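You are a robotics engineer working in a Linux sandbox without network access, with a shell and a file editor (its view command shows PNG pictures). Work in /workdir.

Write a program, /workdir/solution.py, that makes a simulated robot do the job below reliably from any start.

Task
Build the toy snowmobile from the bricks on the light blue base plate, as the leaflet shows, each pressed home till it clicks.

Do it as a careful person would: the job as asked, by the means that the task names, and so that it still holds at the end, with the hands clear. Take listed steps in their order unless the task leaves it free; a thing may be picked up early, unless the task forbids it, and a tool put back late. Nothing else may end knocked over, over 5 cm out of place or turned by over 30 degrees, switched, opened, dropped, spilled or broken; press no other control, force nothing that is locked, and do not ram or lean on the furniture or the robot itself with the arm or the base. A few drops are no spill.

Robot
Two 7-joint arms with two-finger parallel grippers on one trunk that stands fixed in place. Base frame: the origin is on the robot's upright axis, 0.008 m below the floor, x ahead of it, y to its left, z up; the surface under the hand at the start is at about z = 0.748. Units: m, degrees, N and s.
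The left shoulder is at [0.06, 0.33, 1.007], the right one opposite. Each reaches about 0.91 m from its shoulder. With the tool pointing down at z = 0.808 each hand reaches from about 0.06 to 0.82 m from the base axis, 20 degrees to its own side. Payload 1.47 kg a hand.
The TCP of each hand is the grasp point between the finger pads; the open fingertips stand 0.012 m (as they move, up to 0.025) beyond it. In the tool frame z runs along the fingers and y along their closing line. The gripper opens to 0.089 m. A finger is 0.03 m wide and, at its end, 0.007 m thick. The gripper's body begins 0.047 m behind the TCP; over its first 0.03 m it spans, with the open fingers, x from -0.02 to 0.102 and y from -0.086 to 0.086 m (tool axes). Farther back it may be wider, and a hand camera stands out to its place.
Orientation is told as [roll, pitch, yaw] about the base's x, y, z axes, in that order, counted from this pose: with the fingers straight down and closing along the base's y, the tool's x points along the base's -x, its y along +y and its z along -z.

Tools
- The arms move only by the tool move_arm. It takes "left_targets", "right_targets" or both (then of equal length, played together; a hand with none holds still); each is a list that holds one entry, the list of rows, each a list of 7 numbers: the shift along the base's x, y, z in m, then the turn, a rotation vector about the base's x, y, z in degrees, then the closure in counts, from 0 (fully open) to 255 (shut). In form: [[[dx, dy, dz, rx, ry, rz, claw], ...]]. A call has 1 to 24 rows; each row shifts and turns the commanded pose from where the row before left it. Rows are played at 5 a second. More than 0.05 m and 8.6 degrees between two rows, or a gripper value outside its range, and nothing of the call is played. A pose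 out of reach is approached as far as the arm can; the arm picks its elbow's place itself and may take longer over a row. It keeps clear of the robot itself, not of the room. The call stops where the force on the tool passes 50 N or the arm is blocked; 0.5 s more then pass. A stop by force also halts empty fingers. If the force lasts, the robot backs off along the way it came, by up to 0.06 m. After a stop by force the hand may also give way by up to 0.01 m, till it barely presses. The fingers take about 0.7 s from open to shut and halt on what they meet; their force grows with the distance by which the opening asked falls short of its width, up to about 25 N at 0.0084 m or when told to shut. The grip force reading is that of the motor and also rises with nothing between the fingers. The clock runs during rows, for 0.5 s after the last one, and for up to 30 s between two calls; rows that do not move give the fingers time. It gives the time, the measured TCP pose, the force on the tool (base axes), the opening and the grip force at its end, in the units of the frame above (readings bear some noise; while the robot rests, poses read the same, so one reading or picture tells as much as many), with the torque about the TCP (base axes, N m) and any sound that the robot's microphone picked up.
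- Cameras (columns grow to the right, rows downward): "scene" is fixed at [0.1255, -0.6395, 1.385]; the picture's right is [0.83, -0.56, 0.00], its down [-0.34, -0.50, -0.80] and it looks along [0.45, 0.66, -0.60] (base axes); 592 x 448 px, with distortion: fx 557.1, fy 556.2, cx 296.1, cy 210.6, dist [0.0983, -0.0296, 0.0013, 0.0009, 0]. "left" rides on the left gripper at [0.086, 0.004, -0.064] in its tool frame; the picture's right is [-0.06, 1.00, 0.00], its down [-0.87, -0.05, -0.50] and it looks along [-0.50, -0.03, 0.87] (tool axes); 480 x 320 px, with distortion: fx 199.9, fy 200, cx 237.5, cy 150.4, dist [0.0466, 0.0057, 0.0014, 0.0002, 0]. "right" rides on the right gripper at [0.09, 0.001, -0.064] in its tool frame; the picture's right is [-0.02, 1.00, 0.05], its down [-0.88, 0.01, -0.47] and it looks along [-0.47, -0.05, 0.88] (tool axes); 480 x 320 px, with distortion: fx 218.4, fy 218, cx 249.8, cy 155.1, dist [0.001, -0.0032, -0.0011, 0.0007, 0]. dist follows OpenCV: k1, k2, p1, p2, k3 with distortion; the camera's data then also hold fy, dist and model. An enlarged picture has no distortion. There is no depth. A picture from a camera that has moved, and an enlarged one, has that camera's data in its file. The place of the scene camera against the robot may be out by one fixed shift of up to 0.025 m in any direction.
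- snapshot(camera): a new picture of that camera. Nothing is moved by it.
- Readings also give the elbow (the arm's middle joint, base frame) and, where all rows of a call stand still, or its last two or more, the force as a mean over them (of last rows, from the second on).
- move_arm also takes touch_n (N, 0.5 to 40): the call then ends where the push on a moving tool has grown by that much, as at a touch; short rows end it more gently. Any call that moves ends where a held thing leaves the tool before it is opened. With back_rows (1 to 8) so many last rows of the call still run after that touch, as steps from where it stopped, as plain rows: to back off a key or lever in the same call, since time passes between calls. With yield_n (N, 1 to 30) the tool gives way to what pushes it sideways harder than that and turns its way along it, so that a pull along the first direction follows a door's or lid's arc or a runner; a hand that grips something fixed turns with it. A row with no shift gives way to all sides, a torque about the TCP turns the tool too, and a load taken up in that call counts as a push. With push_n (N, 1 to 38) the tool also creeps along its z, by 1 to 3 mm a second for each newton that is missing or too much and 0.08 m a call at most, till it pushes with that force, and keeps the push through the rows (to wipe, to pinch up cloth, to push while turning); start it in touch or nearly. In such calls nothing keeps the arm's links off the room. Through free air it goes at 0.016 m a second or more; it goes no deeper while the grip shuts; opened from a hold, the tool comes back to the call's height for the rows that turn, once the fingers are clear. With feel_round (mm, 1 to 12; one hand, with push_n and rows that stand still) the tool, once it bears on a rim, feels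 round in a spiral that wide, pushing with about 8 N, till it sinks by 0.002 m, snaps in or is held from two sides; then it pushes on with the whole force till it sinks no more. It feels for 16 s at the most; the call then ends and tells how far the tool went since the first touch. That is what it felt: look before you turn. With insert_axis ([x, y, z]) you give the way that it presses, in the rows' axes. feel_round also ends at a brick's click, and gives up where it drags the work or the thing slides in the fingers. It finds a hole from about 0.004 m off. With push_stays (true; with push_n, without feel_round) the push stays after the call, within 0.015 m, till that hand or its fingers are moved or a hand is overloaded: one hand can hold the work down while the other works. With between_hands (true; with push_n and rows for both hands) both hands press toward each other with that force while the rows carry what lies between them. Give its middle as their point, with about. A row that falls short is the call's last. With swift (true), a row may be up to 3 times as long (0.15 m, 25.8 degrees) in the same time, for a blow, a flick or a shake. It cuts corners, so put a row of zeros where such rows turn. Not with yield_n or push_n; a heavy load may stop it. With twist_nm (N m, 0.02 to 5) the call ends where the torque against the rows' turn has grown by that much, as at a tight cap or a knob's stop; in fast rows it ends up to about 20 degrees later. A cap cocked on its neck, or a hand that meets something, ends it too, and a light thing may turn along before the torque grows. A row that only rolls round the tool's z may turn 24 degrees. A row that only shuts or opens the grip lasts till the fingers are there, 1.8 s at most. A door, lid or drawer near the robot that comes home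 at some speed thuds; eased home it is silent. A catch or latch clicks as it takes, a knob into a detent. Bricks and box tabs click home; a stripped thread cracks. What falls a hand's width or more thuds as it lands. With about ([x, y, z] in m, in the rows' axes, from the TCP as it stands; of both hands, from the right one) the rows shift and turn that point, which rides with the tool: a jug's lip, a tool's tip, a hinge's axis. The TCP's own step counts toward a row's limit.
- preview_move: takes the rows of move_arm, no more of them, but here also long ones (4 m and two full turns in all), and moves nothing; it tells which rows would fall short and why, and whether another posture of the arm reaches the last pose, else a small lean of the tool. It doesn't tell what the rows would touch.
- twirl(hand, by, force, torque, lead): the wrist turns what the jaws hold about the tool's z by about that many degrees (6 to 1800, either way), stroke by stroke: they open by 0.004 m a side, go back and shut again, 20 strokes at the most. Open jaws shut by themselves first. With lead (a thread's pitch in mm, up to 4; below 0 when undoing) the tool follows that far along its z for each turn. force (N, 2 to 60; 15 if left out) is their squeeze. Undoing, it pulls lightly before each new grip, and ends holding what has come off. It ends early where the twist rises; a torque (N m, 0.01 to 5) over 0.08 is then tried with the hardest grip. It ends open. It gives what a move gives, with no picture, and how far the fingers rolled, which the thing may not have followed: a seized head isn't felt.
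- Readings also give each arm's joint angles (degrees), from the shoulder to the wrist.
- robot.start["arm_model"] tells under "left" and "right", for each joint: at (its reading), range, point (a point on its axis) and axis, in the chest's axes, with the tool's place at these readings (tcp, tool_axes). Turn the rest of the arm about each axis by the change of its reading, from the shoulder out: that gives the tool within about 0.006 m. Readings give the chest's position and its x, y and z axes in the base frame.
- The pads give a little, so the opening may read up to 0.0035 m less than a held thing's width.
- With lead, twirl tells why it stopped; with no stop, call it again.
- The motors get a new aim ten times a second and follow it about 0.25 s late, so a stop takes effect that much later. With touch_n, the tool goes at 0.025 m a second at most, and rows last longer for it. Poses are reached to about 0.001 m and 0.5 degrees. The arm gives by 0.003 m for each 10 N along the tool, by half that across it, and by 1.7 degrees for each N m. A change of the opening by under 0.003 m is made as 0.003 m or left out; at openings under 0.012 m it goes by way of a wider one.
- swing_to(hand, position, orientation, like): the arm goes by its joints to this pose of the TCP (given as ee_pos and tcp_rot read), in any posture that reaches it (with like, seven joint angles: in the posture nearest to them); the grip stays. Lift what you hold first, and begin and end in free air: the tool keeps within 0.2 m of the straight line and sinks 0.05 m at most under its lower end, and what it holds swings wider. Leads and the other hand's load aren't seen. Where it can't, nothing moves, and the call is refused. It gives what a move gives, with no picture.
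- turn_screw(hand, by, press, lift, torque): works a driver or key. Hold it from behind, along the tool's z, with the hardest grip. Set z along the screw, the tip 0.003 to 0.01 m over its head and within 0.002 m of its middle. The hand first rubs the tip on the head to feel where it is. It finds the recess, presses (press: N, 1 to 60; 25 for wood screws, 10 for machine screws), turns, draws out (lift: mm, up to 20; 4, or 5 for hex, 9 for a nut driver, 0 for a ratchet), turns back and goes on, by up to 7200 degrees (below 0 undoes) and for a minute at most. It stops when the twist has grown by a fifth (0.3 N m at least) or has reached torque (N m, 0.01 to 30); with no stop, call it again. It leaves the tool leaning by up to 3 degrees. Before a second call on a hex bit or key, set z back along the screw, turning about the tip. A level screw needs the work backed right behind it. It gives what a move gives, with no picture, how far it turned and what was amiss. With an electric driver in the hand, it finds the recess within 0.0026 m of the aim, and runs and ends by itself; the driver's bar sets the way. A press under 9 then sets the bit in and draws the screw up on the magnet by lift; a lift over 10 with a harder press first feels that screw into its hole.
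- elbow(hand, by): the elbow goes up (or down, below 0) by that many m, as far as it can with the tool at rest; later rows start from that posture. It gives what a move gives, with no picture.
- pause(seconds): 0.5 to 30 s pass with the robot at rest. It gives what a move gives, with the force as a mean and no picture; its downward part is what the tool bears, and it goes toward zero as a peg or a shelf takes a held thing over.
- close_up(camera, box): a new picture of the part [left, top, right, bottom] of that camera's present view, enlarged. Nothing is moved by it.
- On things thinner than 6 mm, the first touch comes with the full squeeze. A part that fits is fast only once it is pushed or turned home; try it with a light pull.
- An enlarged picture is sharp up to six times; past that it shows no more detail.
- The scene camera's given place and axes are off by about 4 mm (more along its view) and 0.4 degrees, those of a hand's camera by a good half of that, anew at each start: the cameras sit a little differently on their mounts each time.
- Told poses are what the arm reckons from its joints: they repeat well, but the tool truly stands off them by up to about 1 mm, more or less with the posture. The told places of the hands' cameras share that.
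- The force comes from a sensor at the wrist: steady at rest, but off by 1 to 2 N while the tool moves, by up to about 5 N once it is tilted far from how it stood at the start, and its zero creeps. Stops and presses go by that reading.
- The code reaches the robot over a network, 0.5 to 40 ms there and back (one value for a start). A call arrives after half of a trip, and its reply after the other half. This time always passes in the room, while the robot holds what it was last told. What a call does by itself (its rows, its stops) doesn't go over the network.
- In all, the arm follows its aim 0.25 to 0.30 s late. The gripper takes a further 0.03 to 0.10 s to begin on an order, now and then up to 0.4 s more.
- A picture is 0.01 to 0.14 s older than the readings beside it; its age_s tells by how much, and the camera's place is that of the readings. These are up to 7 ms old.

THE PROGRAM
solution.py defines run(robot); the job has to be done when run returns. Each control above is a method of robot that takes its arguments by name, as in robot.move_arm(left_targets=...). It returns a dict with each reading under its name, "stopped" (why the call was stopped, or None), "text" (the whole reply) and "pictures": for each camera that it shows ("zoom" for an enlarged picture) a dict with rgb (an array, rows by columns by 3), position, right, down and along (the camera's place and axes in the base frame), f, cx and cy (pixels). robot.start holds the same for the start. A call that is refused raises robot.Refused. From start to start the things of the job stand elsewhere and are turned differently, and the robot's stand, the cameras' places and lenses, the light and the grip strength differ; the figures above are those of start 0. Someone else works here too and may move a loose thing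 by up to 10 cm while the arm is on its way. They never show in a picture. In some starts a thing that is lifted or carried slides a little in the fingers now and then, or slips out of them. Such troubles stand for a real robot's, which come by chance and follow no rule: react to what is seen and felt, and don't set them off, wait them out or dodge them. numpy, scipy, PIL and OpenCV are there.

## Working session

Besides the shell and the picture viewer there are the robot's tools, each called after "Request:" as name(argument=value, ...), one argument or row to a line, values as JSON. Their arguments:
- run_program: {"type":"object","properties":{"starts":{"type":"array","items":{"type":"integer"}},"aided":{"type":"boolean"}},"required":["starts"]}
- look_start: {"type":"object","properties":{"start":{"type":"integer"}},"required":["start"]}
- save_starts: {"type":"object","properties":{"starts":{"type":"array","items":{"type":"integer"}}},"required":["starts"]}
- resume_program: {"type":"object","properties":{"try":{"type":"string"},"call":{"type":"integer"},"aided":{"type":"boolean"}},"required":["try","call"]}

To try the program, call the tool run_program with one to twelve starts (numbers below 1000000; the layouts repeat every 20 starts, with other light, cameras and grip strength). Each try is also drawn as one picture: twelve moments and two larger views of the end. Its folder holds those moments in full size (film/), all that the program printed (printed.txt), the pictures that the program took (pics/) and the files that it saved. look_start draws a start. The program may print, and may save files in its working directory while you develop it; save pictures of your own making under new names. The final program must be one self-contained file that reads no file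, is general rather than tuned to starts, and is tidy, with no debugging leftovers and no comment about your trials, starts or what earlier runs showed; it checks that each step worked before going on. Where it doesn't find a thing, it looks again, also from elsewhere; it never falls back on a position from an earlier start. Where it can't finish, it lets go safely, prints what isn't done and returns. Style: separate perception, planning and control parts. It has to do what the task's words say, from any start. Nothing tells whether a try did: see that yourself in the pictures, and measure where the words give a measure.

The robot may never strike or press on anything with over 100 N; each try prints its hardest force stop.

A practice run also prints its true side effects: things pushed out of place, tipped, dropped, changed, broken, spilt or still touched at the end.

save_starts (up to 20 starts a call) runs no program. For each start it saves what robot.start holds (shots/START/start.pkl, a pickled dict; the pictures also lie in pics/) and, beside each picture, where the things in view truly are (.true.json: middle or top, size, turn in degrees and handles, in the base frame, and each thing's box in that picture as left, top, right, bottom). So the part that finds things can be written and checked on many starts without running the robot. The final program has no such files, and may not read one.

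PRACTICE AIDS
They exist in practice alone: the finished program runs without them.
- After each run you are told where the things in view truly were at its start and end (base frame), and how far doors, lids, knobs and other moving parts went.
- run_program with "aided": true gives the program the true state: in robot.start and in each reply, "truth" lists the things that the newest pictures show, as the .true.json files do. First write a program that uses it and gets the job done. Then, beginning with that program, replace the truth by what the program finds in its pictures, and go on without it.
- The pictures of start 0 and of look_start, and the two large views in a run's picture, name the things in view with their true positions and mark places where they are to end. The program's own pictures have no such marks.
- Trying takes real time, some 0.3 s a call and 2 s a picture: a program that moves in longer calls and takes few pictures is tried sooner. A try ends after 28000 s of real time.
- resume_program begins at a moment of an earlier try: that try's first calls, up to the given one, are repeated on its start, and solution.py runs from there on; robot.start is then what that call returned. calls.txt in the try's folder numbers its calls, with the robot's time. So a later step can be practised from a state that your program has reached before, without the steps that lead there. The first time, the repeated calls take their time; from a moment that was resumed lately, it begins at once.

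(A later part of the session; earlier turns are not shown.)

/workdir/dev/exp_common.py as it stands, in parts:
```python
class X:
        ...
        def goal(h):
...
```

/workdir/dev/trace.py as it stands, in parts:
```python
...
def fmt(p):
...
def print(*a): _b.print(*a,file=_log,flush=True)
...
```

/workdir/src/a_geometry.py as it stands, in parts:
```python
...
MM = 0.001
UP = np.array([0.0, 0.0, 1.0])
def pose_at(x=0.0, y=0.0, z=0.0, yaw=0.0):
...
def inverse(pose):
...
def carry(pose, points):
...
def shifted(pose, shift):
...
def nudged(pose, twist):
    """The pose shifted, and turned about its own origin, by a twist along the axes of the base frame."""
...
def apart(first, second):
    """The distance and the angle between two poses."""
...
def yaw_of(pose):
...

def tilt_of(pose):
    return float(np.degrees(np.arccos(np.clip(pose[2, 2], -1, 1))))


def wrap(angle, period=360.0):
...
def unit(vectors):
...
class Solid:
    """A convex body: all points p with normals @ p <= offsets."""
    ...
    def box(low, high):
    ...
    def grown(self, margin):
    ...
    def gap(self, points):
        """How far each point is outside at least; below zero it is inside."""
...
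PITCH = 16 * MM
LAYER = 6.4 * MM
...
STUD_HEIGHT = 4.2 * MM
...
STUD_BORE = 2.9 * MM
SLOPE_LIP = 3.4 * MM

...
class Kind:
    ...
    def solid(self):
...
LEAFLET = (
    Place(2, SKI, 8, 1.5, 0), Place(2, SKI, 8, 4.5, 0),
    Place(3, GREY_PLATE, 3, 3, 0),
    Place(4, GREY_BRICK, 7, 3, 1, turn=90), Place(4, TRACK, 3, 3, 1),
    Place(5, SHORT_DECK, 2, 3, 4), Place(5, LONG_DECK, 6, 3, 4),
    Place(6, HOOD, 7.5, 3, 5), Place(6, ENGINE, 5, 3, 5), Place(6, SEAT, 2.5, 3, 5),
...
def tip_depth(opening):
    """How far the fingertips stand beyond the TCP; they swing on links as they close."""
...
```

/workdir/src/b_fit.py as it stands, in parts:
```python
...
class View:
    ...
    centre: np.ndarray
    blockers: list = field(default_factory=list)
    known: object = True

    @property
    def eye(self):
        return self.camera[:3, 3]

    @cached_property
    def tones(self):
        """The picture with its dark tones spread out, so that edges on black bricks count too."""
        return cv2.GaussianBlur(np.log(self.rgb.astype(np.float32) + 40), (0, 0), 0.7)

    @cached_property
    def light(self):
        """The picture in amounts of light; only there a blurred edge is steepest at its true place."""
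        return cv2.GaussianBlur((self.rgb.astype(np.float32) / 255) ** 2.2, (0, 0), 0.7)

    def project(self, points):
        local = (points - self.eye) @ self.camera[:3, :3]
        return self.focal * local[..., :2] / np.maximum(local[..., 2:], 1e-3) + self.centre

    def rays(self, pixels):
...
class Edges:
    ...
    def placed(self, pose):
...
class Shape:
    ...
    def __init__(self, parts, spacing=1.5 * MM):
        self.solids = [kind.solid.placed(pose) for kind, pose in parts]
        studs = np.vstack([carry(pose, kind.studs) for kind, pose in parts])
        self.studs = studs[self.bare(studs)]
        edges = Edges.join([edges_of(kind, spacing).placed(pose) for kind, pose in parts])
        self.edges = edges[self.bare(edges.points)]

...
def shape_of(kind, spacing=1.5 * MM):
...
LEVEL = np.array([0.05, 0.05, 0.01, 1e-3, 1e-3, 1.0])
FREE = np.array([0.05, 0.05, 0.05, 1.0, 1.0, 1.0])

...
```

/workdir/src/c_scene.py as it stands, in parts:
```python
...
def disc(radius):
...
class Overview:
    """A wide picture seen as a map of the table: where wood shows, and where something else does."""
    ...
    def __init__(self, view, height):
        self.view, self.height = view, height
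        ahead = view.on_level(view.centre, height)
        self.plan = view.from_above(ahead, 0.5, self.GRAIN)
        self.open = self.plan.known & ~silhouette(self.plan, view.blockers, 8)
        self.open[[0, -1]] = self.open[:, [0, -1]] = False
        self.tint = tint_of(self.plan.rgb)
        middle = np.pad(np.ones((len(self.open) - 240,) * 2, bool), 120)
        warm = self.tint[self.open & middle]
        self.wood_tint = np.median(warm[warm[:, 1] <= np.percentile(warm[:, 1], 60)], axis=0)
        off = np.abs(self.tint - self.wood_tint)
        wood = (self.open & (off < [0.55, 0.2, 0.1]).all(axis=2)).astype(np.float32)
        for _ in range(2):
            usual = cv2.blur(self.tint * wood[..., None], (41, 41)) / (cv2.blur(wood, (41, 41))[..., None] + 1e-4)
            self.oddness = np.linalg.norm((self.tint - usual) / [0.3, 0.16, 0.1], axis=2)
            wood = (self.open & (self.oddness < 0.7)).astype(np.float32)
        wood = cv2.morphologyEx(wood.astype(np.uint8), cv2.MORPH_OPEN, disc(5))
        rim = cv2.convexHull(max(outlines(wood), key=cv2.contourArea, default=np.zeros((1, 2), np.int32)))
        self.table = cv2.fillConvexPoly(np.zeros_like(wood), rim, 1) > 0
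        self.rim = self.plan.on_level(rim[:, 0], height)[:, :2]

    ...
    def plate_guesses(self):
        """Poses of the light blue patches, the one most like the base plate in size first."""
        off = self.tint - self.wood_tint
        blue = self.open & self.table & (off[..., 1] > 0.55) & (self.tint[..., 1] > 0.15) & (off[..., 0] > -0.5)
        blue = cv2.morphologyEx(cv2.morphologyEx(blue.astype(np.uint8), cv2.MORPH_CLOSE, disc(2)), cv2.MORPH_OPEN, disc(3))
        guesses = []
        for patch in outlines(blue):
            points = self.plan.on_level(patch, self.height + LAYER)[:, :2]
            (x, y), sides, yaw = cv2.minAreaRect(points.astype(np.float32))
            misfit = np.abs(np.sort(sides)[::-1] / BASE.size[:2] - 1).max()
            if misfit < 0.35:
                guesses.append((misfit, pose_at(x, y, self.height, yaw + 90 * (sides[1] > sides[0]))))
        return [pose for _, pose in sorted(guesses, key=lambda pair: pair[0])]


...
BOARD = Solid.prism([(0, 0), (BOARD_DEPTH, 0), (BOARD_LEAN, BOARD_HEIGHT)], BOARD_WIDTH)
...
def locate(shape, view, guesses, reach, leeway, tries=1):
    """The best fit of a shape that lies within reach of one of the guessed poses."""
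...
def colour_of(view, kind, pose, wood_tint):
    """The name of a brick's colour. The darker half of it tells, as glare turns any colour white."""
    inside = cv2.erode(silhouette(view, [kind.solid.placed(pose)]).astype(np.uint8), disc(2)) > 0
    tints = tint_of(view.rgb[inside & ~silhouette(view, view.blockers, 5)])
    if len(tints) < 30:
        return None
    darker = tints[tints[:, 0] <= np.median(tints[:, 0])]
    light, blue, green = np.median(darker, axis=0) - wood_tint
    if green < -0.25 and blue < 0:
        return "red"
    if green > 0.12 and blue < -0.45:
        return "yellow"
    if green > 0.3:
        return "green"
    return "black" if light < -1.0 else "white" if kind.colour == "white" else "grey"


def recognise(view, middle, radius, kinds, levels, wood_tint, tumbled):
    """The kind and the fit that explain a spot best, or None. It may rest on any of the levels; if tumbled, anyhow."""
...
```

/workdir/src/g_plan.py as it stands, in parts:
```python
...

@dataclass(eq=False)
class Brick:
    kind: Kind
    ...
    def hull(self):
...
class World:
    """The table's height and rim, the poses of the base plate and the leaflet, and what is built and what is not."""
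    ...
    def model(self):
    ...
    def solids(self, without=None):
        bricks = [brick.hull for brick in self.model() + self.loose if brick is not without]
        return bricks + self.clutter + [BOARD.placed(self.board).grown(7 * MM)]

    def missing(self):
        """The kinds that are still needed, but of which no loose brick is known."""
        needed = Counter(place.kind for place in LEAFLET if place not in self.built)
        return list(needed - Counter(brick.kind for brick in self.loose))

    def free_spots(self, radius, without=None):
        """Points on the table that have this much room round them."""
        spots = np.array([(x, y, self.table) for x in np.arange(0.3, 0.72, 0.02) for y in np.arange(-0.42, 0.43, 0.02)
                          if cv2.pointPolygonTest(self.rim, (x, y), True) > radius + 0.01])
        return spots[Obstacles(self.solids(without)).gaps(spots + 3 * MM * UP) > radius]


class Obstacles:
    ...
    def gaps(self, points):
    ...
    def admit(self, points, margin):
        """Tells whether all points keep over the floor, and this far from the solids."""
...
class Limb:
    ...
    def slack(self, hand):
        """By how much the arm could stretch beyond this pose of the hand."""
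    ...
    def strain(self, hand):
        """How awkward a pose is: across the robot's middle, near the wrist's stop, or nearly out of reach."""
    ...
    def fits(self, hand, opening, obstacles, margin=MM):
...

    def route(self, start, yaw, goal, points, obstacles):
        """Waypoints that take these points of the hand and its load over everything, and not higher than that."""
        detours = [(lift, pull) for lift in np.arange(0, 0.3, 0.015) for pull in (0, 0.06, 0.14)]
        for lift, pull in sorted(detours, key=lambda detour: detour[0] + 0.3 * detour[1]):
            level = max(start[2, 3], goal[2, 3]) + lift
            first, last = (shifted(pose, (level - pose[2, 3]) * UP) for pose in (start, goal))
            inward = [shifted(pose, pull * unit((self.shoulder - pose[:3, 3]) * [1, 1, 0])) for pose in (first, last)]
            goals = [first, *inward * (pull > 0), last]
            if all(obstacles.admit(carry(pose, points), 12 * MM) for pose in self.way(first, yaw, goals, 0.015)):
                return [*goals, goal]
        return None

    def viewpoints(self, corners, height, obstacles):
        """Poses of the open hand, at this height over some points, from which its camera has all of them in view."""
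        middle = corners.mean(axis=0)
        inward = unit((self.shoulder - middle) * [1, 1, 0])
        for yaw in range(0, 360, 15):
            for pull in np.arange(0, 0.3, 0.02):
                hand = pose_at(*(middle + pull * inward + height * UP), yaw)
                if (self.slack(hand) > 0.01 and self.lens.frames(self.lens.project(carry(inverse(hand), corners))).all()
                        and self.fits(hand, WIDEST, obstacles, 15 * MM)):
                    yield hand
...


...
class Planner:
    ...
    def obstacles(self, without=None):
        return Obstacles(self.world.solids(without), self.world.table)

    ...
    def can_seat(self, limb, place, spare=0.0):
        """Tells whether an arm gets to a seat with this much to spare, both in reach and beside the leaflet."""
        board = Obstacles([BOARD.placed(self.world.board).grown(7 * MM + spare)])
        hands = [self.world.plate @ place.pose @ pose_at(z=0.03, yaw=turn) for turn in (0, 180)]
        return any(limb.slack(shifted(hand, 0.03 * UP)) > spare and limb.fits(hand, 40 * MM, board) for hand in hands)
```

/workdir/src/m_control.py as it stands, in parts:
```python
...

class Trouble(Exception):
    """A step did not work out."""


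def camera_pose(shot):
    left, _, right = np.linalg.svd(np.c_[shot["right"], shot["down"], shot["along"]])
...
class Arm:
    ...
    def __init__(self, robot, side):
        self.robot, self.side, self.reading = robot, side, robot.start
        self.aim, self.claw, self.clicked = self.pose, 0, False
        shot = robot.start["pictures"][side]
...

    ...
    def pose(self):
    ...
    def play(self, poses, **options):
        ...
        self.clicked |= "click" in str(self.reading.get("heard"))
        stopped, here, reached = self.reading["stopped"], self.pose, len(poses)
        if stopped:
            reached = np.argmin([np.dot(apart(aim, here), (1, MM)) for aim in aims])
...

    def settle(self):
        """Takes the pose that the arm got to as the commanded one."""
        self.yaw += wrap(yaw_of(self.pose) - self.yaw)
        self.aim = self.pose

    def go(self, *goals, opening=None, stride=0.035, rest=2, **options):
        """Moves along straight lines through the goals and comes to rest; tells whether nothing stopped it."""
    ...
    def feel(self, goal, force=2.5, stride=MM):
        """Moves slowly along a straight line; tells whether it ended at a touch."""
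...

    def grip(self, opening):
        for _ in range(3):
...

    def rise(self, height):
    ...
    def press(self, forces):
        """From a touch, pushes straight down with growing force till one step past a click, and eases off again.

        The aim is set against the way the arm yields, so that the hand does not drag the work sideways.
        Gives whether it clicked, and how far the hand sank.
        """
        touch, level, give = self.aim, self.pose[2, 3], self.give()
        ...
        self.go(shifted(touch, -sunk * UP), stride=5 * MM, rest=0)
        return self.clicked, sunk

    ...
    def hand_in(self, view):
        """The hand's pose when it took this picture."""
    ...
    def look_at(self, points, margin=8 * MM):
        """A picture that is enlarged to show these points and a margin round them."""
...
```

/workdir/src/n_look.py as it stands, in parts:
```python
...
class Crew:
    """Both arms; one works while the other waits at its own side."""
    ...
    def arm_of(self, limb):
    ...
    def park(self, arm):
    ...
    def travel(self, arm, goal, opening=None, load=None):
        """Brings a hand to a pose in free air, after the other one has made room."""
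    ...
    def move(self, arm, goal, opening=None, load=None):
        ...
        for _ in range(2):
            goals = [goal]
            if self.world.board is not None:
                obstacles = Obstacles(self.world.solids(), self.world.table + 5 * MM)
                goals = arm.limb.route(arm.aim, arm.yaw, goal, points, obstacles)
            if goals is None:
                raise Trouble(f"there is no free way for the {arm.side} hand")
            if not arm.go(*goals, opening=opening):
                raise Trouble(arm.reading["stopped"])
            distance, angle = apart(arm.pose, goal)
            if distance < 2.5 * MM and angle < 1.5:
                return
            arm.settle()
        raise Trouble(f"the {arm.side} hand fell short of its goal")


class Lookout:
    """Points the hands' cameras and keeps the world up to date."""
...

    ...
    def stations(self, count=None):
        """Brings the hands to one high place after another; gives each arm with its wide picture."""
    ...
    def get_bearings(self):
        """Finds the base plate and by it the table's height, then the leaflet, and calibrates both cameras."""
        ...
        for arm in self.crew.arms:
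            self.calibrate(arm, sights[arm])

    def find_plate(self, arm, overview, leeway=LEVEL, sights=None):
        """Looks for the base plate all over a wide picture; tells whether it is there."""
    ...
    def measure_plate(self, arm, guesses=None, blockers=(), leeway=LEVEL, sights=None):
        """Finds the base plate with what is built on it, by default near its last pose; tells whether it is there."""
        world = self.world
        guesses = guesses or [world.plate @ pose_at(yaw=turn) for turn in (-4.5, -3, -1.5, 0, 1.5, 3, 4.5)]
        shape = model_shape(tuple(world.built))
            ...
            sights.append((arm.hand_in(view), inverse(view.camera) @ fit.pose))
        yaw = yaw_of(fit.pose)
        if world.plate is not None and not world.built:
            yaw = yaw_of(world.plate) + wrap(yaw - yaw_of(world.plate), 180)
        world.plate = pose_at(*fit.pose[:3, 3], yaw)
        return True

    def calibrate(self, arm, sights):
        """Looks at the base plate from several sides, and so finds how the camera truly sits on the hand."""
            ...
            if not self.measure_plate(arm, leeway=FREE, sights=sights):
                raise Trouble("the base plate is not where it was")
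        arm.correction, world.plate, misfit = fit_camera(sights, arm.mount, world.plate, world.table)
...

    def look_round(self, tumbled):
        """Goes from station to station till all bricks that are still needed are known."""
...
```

```bash
cd /workdir && python3 - <<'E'
import re
def sub(f,a,b,n=1):
    s=open(f).read(); assert s.count(a)>=1,(f,a); open(f,'w').write(s.replace(a,b) if n==0 else s.replace(a,b,n))
G='src/a_geometry.py'; F='src/b_fit.py'; S='src/c_scene.py'; P='src/g_plan.py'; C='src/m_control.py'; N='src/n_look.py'
sub(G,'SLOPE_LIP = 3.4','SLOPE_LIP = 6.6')
sub(G,'''    @cached_property
    def middle(self):
        """About where''','''    @cached_property
    def skin(self):
        return self.hull.skin(8 * MM)

    @cached_property
    def middle(self):
        """About where''')
sub(G,'''def tilt_of(pose):''','''def levelled(pose):
    return pose_at(*pose[:3, 3], yaw_of(pose))


def tilt_of(pose):''')
sub(F,'''    def project(self, points):''','''    def within(self, frame):
        """The same view with all places told in another frame."""
        back = inverse(frame)
        return replace(self, camera=back @ self.camera, blockers=[solid.placed(back) for solid in self.blockers])

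    def project(self, points):''')
sub(S,'''    if green > 0.3:
        return "green"
''','''    if green > 0.3:
        return "green"
    if blue + wood_tint[1] > 0.45 and blue > 0.9:
        return "blue"
''')
sub(S,'''blue = cv2.morphologyEx(cv2.morphologyEx(blue.astype(np.uint8), cv2.MORPH_CLOSE, disc(2)), cv2.MORPH_OPEN, disc(3))
''','''for step, radius in ((cv2.MORPH_CLOSE, 2), (cv2.MORPH_OPEN, 3), (cv2.MORPH_CLOSE, 16)):
            blue = cv2.morphologyEx(blue.astype(np.uint8), step, disc(radius))
''')
sub(P,'''        return bricks + self.clutter + [BOARD''','''        return bricks + [BOARD''')
sub(P,'''Obstacles(self.solids(without)).gaps(''','''Obstacles(self.solids(without) + self.clutter).gaps(''')
s=open(P).read()
a=s.index('        detours = [(lift, pull)'); b=s.index('    def viewpoints')
s=s[:a]+'''        detours = [(lift, pull) for lift in np.arange(0, 0.3, 0.008) for pull in (0, 0.06, 0.14)]
        for lift, pull in sorted(detours, key=lambda detour: detour[0] + 0.3 * detour[1]):
            level = min(start[2, 3], goal[2, 3]) + lift
            first, last = (shifted(pose, max(0, level - pose[2, 3]) * UP) for pose in (start, goal))
            inward = [shifted(pose, pull * unit((self.shoulder - pose[:3, 3]) * [1, 1, 0])) for pose in (first, last)]
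            goals = [first, *inward * (pull > 0), last]
            if (all(self.slack(pose) > -4 * MM for pose in goals)
                    and all(obstacles.admit(carry(pose, points), margin) for pose in self.way(first, yaw, goals, 0.015))):
                return [*goals, goal]
        return None

'''+s[b:]
s=s.replace('def route(self, start, yaw, goal, points, obstacles):','def route(self, start, yaw, goal, points, obstacles, margin):')
s=s.replace('return Obstacles(self.world.solids(without), self.world.table)','return Obstacles(self.world.solids(without), self.world.table - 2 * MM)')
s=s.replace('''hands = [self.world.plate @ place.pose @ pose_at(z=0.03, yaw=turn) for turn in (0, 180)]
        return any(limb.slack(shifted(hand, 0.03 * UP)) > spare and limb.fits(hand, 40 * MM, board) for hand in hands)
''','''hands = [self.world.plate @ place.pose @ pose_at(z=0.03, yaw=turn) for turn in (0, 180)]
        return any(limb.slack(shifted(hand, HOVER * UP)) > spare and limb.fits(hand, 40 * MM, board) for hand in hands)

    def building_site(self):
        """The base plate's pose, either way round while it is bare, and the least shift that brings all seats in reach."""
        world = self.world
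        plates = [world.plate @ pose_at(yaw=turn) for turn in ((0,) if world.built else (0, 180))]
        ways = [unit((limb.shoulder - world.plate[:3, 3]) * [1, 1, 0]) for limb in self.limbs]
        for length in np.arange(0, 0.13, 0.01):
            spare, options = (12 if length else 2 if world.built else 8) * MM, []
            for plate, way in product(plates, ways):
                there = Planner(replace(world, plate=shifted(plate, length * way)), self.limbs)
                able = [sum(there.can_seat(limb, place, spare) for limb in self.limbs) for place in world.open_places()]
                if all(able):
                    options.append((sum(able), plate, length * way))
            if options:
                return max(options, key=lambda option: option[0])[1:]
        raise Trouble("the base plate is out of reach")

    def touch_on_plate(self, limbs, opening):
        """An arm, and the pose in which its fingertips stand on bare studs of the base plate, near the middle."""
        level = LAYER + STUD_HEIGHT + tip_depth(opening)
        options = [(limb, self.world.plate @ pose_at(column * PITCH, row * PITCH, level, turn), np.hypot(column, row))
                   for limb in limbs for column in range(-4, 5) for row in range(-2, 3) for turn in range(0, 360, 90)]
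        obstacles = self.obstacles()
        for limb, hand, _ in sorted(options, key=lambda option: option[0].strain(option[1]) + 0.1 * option[2]):
            if limb.fits(shifted(hand, 4 * MM * UP), opening, obstacles, 2 * MM) and limb.slack(hand) > 8 * MM:
                return limb, hand
        return None, None

    def away_from_neighbours(self, place):
        """The direction, in the model, that leads away from the bricks right beside a seat; zero if there are none."""
        points = carry(place.pose, place.kind.skin)
        return unit(sum((unit(place.pose[:3, 3] - other.pose[:3, 3]) for other in self.world.built
                         if other.layer == place.layer and other.kind.solid.placed(other.pose).gap(points).min() < MM),
                        np.zeros(3)))

    def pressing_point(self, place):
        """The point on a brick's studs, in the model, that is nearest to the middle of the studs under it."""
        studs = np.vstack([carry(brick.pose, brick.kind.studs) for brick in self.world.model()])
        studs = carry(inverse(self.world.plate @ place.pose), studs)
        middle = studs[place.kind.solid.gap(studs) < 0].mean(axis=0)
        return carry(place.pose, middle.clip(place.kind.studs.min(axis=0), place.kind.studs.max(axis=0)))

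    def next_move(self, place):
        """The move that brings a brick to this place, or else nearer to getting there."""
        bricks = sorted((brick for brick in self.world.loose if brick.kind == place.kind),
                        key=lambda brick: apart(brick.pose, self.world.plate @ place.pose)[0])
        for plan, brick in product((self.straight_home, self.relay), bricks):
            move = plan(brick, place)
            if move:
                return move
        raise Trouble(f"there is no way to take the {place.kind.name}" if bricks else f"no {place.kind.name} is to be seen")
''')
s=s.replace('''    def missing(self):
        """The kinds that are still needed, but of which no loose brick is known."""
        needed = Counter(place.kind for place in LEAFLET if place not in self.built)
''','''    def open_places(self):
        return [place for place in LEAFLET if place not in self.built]

    def missing(self):
        """The kinds that are still needed, but of which no loose brick is known."""
        needed = Counter(place.kind for place in self.open_places())
''')
s=s.replace('''@dataclass(eq=False)
class Brick:''','''HOVER = 35 * MM


class Trouble(Exception):
    """A step did not work out."""


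@dataclass(eq=False)
class Brick:''',1)
open(P,'w').write(s)
sub(C,'''class Trouble(Exception):
    """A step did not work out."""


''','')
sub(C,'''        stopped, here, reached = self.reading["stopped"], self.pose, len(poses)
''','''        self.halt = self.reading["stopped"] or ("out of reach" if "out of reach" in self.reading["text"] else None)
        stopped, here, reached = self.halt, self.pose, len(poses)
''')
sub(C,'self.aim, self.claw, self.clicked = self.pose, 0, False','self.aim, self.claw, self.clicked, self.halt = self.pose, 0, False, None')
sub(C,'''    def settle(self):
        """Takes the pose that the arm got to as the commanded one."""
        self.yaw += wrap(yaw_of(self.pose) - self.yaw)
        self.aim = self.pose

''','')
sub(C,'''    def grip(self, opening):''','''    def trim(self, goal):
        """Makes up for the little by which the hand has stopped short of a goal."""
        miss = goal[:3, 3] - self.pose[:3, 3]
        if np.linalg.norm(miss) > 0.4 * MM:
            self.go(shifted(self.aim, miss), rest=0)

    def grip(self, opening):''')
s=open(N).read()
a=s.index('        for _ in range(2):\n            goals = [goal]'); b=s.index('class Lookout')
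s=s[:a]+'''        goals = [goal]
        if self.world.board is not None:
            obstacles = Obstacles(self.world.solids() + self.world.clutter, self.world.table + 8 * MM)
            routes = (arm.limb.route(arm.aim, arm.yaw, goal, points, obstacles, margin) for margin in (12 * MM, 0))
            goals = next(filter(None, routes), None)
        if goals is None:
            raise Trouble(f"there is no free way for the {arm.side} hand")
        if not arm.go(*goals, opening=opening):
            raise Trouble(f"the {arm.side} hand was stopped on its way: {arm.halt}")
        if apart(arm.pose, goal)[0] > 4 * MM:
            raise Trouble(f"the {arm.side} hand fell short of its goal")


'''+s[b:]
a=s.index('    def look_round')
s=s[:a]+'''    def feel_height(self, arm):
        """Touches the base plate's studs, as pictures cannot tell how high the camera sits on the hand."""
        world, opening = self.world, 12 * MM
        _, hand = Planner(world, [arm.limb]).touch_on_plate([arm.limb], opening)
        if hand is None:
            return
        self.crew.travel(arm, shifted(hand, 14 * MM * UP), opening)
        if not self.measure_plate(arm) or not arm.feel(shifted(hand, -8 * MM * UP)):
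            raise Trouble("the base plate is not where it was")
        world.table = arm.pose[2, 3] - tip_depth(opening) - STUD_HEIGHT - LAYER
        arm.correction = pose_at(z=world.table - world.plate[2, 3]) @ arm.correction
        world.plate[2, 3] = world.table
        arm.rise(15 * MM)

    def look_round(self):
        """Goes from station to station till the base plate and all bricks that are still needed are found afresh."""
        world, plate_seen = self.world, False
        world.loose, overviews = [], []
        for count, (arm, view) in enumerate(self.stations()):
            overviews.append(Overview(view, world.table))
            plate_seen = plate_seen or self.measure_plate(arm) or self.find_plate(arm, overviews[-1])
            self.study(arm, overviews[-1], False, 50 if count < 4 else 62)
            if plate_seen and not world.missing():
                break
        world.clutter = [Solid.box(middle - [radius, radius, 8 * MM], middle + [radius, radius, 30 * MM])
                         for overview in overviews for middle, radius in overview.spots(world.solids()) if radius < 0.11]

    def study(self, arm, overview, tumbled, steepest):
        """Takes a close look at each spot of a wide picture that nothing known accounts for."""
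        world, passed = self.world, []
        while True:
            spots = [(middle, radius) for middle, radius in overview.spots(world.solids())
                     if radius < 0.11 and unit(overview.view.eye - middle)[2] > np.cos(np.radians(steepest))
                     and all(np.linalg.norm(middle - other) > 6 * MM for other in passed)]
            if not spots or not world.missing():
                return
            middle, radius = spots[0]
            passed.append(middle)
            view = arm.look_at(middle + radius * np.array([[1, 0, 0], [-1, 0, 0], [0, 1, 0], [0, -1, 0]]))
            found = recognise(view, middle, radius, world.missing(), [world.table], overview.wood_tint, tumbled)
            if found:
                world.loose.append(Brick(found[0], found[1].pose))

    def measure_brick(self, arm, brick):
        """Takes the pose of a loose brick anew from close by."""
        view = arm.look_at(brick.hull.corners, 12 * MM)
        view.blockers += self.world.solids(brick)[1:]
        guesses = [nudged(brick.pose, np.r_[0, 0, 0, np.radians(turn) * UP]) for turn in (-4, 0, 4)]
        fit = locate(shape_of(brick.kind), view, guesses, 10 * MM, LEVEL, tries=2)
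        if fit.support < 0.5 or fit.outline < 0.5:
            raise Trouble(f"the {brick.kind.name} is not where it was")
        brick.pose = fit.pose

    def measure_hold(self, arm, kind, hold):
        """The pose of a brick in the hand, where it may have slid or tipped since it had this hold."""
        view = arm.look_at(carry(arm.pose @ hold, kind.hull.corners))
        guesses = [nudged(hold, np.array([0, 0, slide * MM, 0, np.radians(tip), 0]))
                   for slide in (3, 0, -3, -6, -10) for tip in (-20, -12, -5, 0, 5, 12, 20)]
        fit = locate(shape_of(kind, MM), view.within(arm.hand_in(view)), guesses, 8 * MM, PINCHED, tries=4)
        if fit.support < 0.4:
            raise Trouble(f"the {kind.name} does not sit in the hand as it did")
        return fit.pose

    def measure_on_seat(self, arm, place):
        """The pose, told from its seat, of a brick that has been left there."""
        world, kind = self.world, place.kind
        raised = [world.plate @ shifted(place.pose, height * UP) for height in (0, STUD_HEIGHT)]
        if not self.measure_plate(arm, blockers=[kind.hull.placed(pose).grown(MM) for pose in raised]):
            raise Trouble("the base plate is not where it was")
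        seat = world.plate @ place.pose
        view = arm.look_at(carry(seat, kind.hull.corners))
        view.blockers += [brick.kind.solid.placed(brick.pose).grown(-0.5 * MM) for brick in world.model()]
        guesses = [seat @ pose_at(z=height, yaw=turn) for height in (0, STUD_HEIGHT) for turn in (-3, 0, 3)]
        fit = locate(shape_of(kind, MM), view, guesses, 6 * MM, NEARLY_LEVEL, tries=4)
        if fit.support < 0.4:
            raise Trouble(f"the {kind.name} is not on its seat")
        return inverse(seat) @ fit.pose
'''
s=s.replace('''            self.calibrate(arm, sights[arm])
''','''            self.calibrate(arm, sights[arm])
            self.feel_height(arm)
''')
s=s.replace('[world.plate @ pose_at(yaw=turn) for turn in (-4.5','[levelled(world.plate) @ pose_at(yaw=turn) for turn in (-4.5')
s=s.replace('''        yaw = yaw_of(fit.pose)
        if world.plate is not None and not world.built:
            yaw = yaw_of(world.plate) + wrap(yaw - yaw_of(world.plate), 180)
        world.plate = pose_at(*fit.pose[:3, 3], yaw)
''','''        flipped = world.plate is not None and not world.built and apart(fit.pose, world.plate)[1] > 90
        world.plate = fit.pose @ pose_at(yaw=180 * flipped)
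''')
open(N,'w').write(s)
sub(F,'''FREE = np''','''NEARLY_LEVEL = np.array([0.05, 0.05, 0.01, 0.01, 0.01, 1.0])
PINCHED = np.array([0.05, 0.05, 0.05, 0.01, 1.0, 0.01])
FREE = np''')
E
cat > src/p_work.py <<'E'


# ---------------------------------------------------------------------------------------------------------------
# Control: taking, putting down and pressing home
# ---------------------------------------------------------------------------------------------------------------

class Handling:
    """One move of a brick, from taking it to letting it go. hold is its pose in the hand while it is held."""
    FORCES_IN_GRIP = (10, 16, 21, 25, 29)
    FORCES_ON_TOP = (12, 20, 27, 34, 40, 45)
    OVER_STUDS = STUD_HEIGHT + 1.3 * MM

    def __init__(self, crew, lookout, planner, move):
        self.crew, self.lookout, self.planner, self.move = crew, lookout, planner, move
        self.world, self.arm, self.kind, self.hold = crew.world, crew.arm_of(move.limb), move.brick.kind, None

    @property
    def gripping(self):
        return -4 * MM < self.arm.opening - self.move.grasp.width < 1.5 * MM

    @property
    def carried(self):
        return self.arm.pose @ self.hold

    def hand_for(self, pose, height=0.0):
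        return shifted(pose, height * UP) @ inverse(self.hold)

    def take(self):
        arm, brick, grasp = self.arm, self.move.brick, self.move.grasp
        self.crew.travel(arm, shifted(brick.pose @ inverse(grasp.hold), HOVER * UP), grasp.opening)
        self.lookout.measure_brick(arm, brick)
        hand = brick.pose @ inverse(grasp.hold)
        arm.go(shifted(hand, (HOVER - 5 * MM) * UP), rest=0)
        if arm.feel(hand, 4, 4 * MM) and apart(arm.pose, hand)[0] > 2 * MM:
            raise Trouble(f"the fingers met something on their way down to the {self.kind.name}")
        if grasp.shallow:
            arm.trim(hand)
        arm.grip(0)
        if not self.gripping:
            raise Trouble(f"the fingers did not get hold of the {self.kind.name}")
        self.world.loose.remove(brick)
        self.hold = grasp.hold

    def carry_over(self, pose, height):
        self.crew.travel(self.arm, self.hand_for(pose, height), load=carry(self.hold, self.kind.skin))
        if not self.gripping:
            raise Trouble(f"the {self.kind.name} slipped out of the hand")

    def release(self):
        self.arm.grip(self.move.grasp.width + Planner.RELEASE)
        self.hold = None

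    def put_down(self, goal):
        self.carry_over(goal, 15 * MM)
        self.hold = self.lookout.measure_hold(self.arm, self.kind, self.hold)
        self.arm.go(self.hand_for(goal, 6 * MM), stride=10 * MM, rest=0)
        self.arm.feel(self.hand_for(goal, -4 * MM))
        self.release()
        self.world.loose.append(Brick(self.kind, goal))
        self.arm.rise(HOVER)

    def seat(self, place):
        """Sets the brick on its studs and presses it home: in the grip if that will do, else from above."""
        arm, world = self.arm, self.world
        in_model = inverse(world.plate) @ self.move.goal
        self.carry_over(self.move.goal, HOVER)
        clicked = False
        for attempt in range(4):
            self.hold = self.lookout.measure_hold(arm, self.kind, self.hold)
            if not self.lookout.measure_plate(arm, blockers=[self.kind.hull.placed(self.carried).grown(MM)]):
                raise Trouble("the base plate is not where it was")
            seat = world.plate @ in_model
            if attempt and self.centred(inverse(seat) @ self.carried, 0.6 * MM):
                break
            if not self.has_room(seat, STUD_HEIGHT):
                raise Trouble(f"the {self.kind.name} cannot be set on in this grip")
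            if self.land(seat, world.plate[:3, :3] @ self.planner.away_from_neighbours(place)):
                if not self.has_room(seat, 0):
                    break
                clicked = arm.press(self.FORCES_IN_GRIP)
                if clicked:
                    break
        else:
            raise Trouble(f"the {self.kind.name} does not find its studs")
        self.release()
        arm.rise(HOVER)
        self.see_home(place, clicked)

    def has_room(self, seat, height):
        opening = self.move.grasp.width + Planner.RELEASE
        return self.arm.limb.fits(self.hand_for(seat, height), opening, self.planner.obstacles(), -0.5 * MM)

    def centred(self, off, within):
        """Tells by a brick's pose in the frame of its seat whether it stands on the right spot of the studs."""
        corners = self.kind.solid.corners
        moved = carry(off, corners) - corners
        return np.hypot(*off[:2, 3]) < within and abs(yaw_of(off)) < 1.5 and moved[:, 2].max() < self.OVER_STUDS

    def land(self, seat, aside):
        """Lowers the brick past its neighbours till it touches the studs; tells whether it stands true on them."""
        arm, beside = self.arm, shifted(seat, 1.5 * MM * aside)
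        height = self.carried[2, 3] - seat[2, 3]
        if height < self.OVER_STUDS:
            arm.rise(3 * MM)
        else:
            arm.go(self.hand_for(beside, height + MM), rest=0)
            if arm.feel(self.hand_for(beside, self.OVER_STUDS), 4, 3 * MM):
                arm.rise(5 * MM)
                return False
        aim = self.hand_for(seat, self.OVER_STUDS)
        for within in MM * np.array([0.45, 0.55, 0.7]):
            arm.go(aim, stride=2 * MM, rest=0)
            touched = arm.feel(shifted(aim, -5 * MM * UP), 2)
            if not self.gripping:
                raise Trouble(f"the {self.kind.name} slipped out of the hand")
            if touched and self.centred(inverse(seat) @ self.carried, within):
                return True
            aim = shifted(aim, (seat - self.carried)[:3, 3] * [1, 1, 0])
            arm.rise(3 * MM)
        return False

    def see_home(self, place, clicked):
        """Looks whether the brick is all the way down, and presses on its studs as long as it is not."""
        for attempt in range(3):
            off = self.lookout.measure_on_seat(self.arm, place)
            if not self.centred(off, 1.3 * MM):
                raise Trouble(f"the {self.kind.name} stands off its studs")
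            if off[2, 3] < (2 if clicked else 1) * MM and (clicked or attempt):
                self.world.built.append(place)
                return
            if attempt < 2:
                clicked |= self.press_on_top(place)
        raise Trouble(f"the {self.kind.name} does not go home")

    def press_on_top(self, place):
        arm, opening = self.arm, 4 * MM
        point = carry(self.world.plate, self.planner.pressing_point(place))
        hand = pose_at(*(point + tip_depth(opening) * UP), yaw_of(arm.aim))
        arm.grip(opening)
        arm.go(shifted(hand, (STUD_HEIGHT + 3 * MM) * UP), stride=10 * MM, rest=0)
        clicked = arm.feel(shifted(hand, -3 * MM * UP)) and arm.press(self.FORCES_ON_TOP)
        arm.rise(20 * MM)
        arm.grip(50 * MM)
        return clicked


# ---------------------------------------------------------------------------------------------------------------
# The job
# ---------------------------------------------------------------------------------------------------------------

class Job:
    MOVES_PER_BRICK = 8

    def __init__(self, robot):
        self.world = World()
        self.crew = Crew(robot, self.world)
        self.lookout = Lookout(self.crew, self.world)
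        self.planner = Planner(self.world, [arm.limb for arm in self.crew.arms])
        self.handling = None

    def build(self):
        self.lookout.get_bearings()
        self.lookout.look_round()
        for place in LEAFLET:
            for _ in range(self.MOVES_PER_BRICK):
                try:
                    self.work_on(place)
                except Trouble as trouble:
                    print(f"Step {place.step}: {trouble}.")
                    self.let_go()
                    self.lookout.look_round()
                if place in self.world.built:
                    break
            else:
                raise Trouble(f"the {place.kind.name} could not be put on")

    def work_on(self, place):
        self.world.plate, shift = self.planner.building_site()
        if shift.any():
            self.draw_plate(shift)
        move = self.planner.next_move(place)
        self.handling = Handling(self.crew, self.lookout, self.planner, move)
        self.handling.take()
        if move.final:
            self.handling.seat(place)
        else:
            self.handling.put_down(move.goal)

    def draw_plate(self, shift):
        """Slides the base plate over the table with the fingertips on its studs."""
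        opening = 12 * MM
        limb, hand = self.planner.touch_on_plate(self.planner.limbs, opening)
        if limb is None:
            raise Trouble("the base plate is out of reach")
        arm = self.crew.arm_of(limb)
        self.crew.travel(arm, shifted(hand, 6 * MM * UP), opening)
        if arm.feel(shifted(hand, -3 * MM * UP)):
            bearing = shifted(arm.aim, -2 * MM * UP)
            arm.go(bearing, shifted(bearing, shift), stride=3 * MM)
            self.world.plate = shifted(self.world.plate, shift)
        arm.rise(HOVER)
        arm.grip(50 * MM)
        if not self.lookout.measure_plate(arm):
            raise Trouble("the base plate did not follow the hand")

    def let_go(self):
        """Puts a brick that is still in the hand back where it was taken from, and lifts the hand."""
        handling, self.handling = self.handling, None
        if handling is None:
            return
        if handling.hold is not None and handling.gripping:
            handling.put_down(handling.move.brick.pose)
        else:
            handling.release()
            handling.arm.rise(HOVER)


def run(robot):
    job = Job(robot)
    try:
        job.build()
    except (Trouble, robot.Refused) as trouble:
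        print(f"Stopping: {trouble}.")
    for arm in job.crew.arms:
        job.crew.park(arm)
    for place in job.world.open_places():
        print(f"Not done: the {place.kind.name} of step {place.step}.")
E
python3 - <<'E'
s=open('/workdir/src/m_control.py').read()
s=s.replace("        Gives whether it clicked, and how far the hand sank.\n","        Tells whether it clicked.\n").replace("return self.clicked, sunk","return self.clicked")
open('/workdir/src/m_control.py','w').write(s)
E
cat >> dev/trace.py <<'E'
def _wrapm(cls,name,before=None,after=None):
    f=getattr(cls,name)
    def g(self,*a,**k):
        if before: before(self,*a,**k)
        r=f(self,*a,**k)
        if after: after(r,self,*a,**k)
        return r
    setattr(cls,name,g)
_wrapm(Planner,'next_move',after=lambda m,s,p: print(f'===== {p.kind.name} {"RL"[m.limb.sense>0]} final={m.final} cost {m.grasp.cost:.1f} hold {fmt(m.grasp.hold)} from {fmt(m.brick.pose)} to {fmt(m.goal)} T{_time.time()-_t0:.0f}'))
_wrapm(Handling,'centred',after=lambda r,s,off,w: print('   off',fmt(off),r))
_wrapm(Arm,'press',after=lambda r,s,f: print('PRESS','grip' if f is Handling.FORCES_IN_GRIP else 'top',r))
_wrapm(Lookout,'feel_height',after=lambda r,s,a: print('table',s.world.table,fmt(a.correction)))
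_wrapm(Lookout,'look_round',after=lambda r,s: print('missing',[k.name for k in s.world.missing()],'clutter',[np.round(np.r_[c.corners.mean(0)[:2],np.ptp(c.corners[:,0])]*1000).tolist() for c in s.world.clutter]))
_wrapm(Job,'draw_plate',before=lambda s,sh: print('DRAW',sh))
E
sed -i "s|^_wrapf('locate'.*|_wrapf('locate',lambda r,t,shape,view,guesses,reach,leeway,**k: print('loc#%d'%_dump('loc',view,parts=[(p.name,q) for p,q in shape.parts],guesses=guesses,reach=reach,leeway=leeway,pose=r.pose,k=k),len(shape.solids),_ff(r),f'{t:.1f}s'))|" dev/trace.py
sed -i 's|        self.solids = \[kind.solid.placed(pose) for kind, pose in parts\]|        self.parts, self.solids = parts, [kind.solid.placed(pose) for kind, pose in parts]|' src/b_fit.py
dev/mk.sh dev/trace.py </dev/null; wc -l solution.py
```

```text
1728 solution.py
```

Request:
run_program(
  starts=[20],
)

```text
start 20: the program ran to its end; ended at 508 s after 507 calls; force stops 0; side effects: none; picture: runs/014_start20/film.png
truly, at the start (base frame, m): light blue base plate middle [0.51, -0.061, 0.753], turned 173.0 degrees; black one-by-four building plate middle [0.419, 0.22, 0.753], turned 109.0 degrees; black one-by-four building plate middle [0.529, -0.244, 0.753], turned 109.0 degrees; grey two-by-four building plate middle [0.454, 0.316, 0.753], turned 106.0 degrees; black two-by-four brick middle [0.587, -0.258, 0.759], turned 84.0 degrees; grey two-by-four brick middle [0.663, -0.294, 0.759], turned -34.0 degrees; red two-by-six building plate middle [0.652, 0.303, 0.753], turned 104.0 degrees; red two-by-two building plate middle [0.413, -0.243, 0.753], turned 55.0 degrees; black two-by-three brick middle [0.42, -0.308, 0.759], turned 162.0 degrees; red two-by-two brick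 middle [0.647, -0.002, 0.759], turned 92.0 degrees; red two-by-three sloped brick middle [0.572, 0.243, 0.759], turned 163.0 degrees; white two-by-two sloped brick middle [0.644, 0.135, 0.759], turned 100.0 degrees; green two-by-two brick middle [0.519, 0.037, 0.759], turned 118.0 degrees; yellow two-by-two brick middle [0.52, 0.104, 0.759], turned -88.0 degrees; leaflet middle [0.834, 0.003, 0.88], turned -101.0 degrees
truly, at the end (base frame, m): light blue base plate middle [0.511, -0.057, 0.753], turned 172.0 degrees; black one-by-four building plate middle [0.461, -0.074, 0.763], turned -8.0 degrees; black one-by-four building plate middle [0.466, -0.027, 0.759], turned 172.0 degrees; grey two-by-four building plate middle [0.454, 0.316, 0.753], turned 106.0 degrees; black two-by-four brick middle [0.587, -0.258, 0.759], turned 84.0 degrees; grey two-by-four brick middle [0.663, -0.294, 0.759], turned -34.0 degrees; red two-by-six building plate middle [0.652, 0.303, 0.753], turned 104.0 degrees; red two-by-two building plate middle [0.413, -0.243, 0.753], turned 55.0 degrees; black two-by-three brick middle [0.42, -0.308, 0.759], turned 162.0 degrees; red two-by-two brick middle [0.647, -0.002, 0.759], turned 92.0 degrees; red two-by-three sloped brick middle [0.572, 0.243, 0.759], turned 163.0 degrees; white two-by-two sloped brick middle [0.644, 0.135, 0.759], turned 100.0 degrees; green two-by-two brick middle [0.519, 0.037, 0.759], turned 118.0 degrees; yellow two-by-two brick middle [0.52, 0.104, 0.759], turned -88.0 degrees; white peg tub middle [0.403, -0.578, 0.766], turned -117.0 degrees; yellow peg middle [0.507, -0.62, 0.756], turned -106.0 degrees
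```

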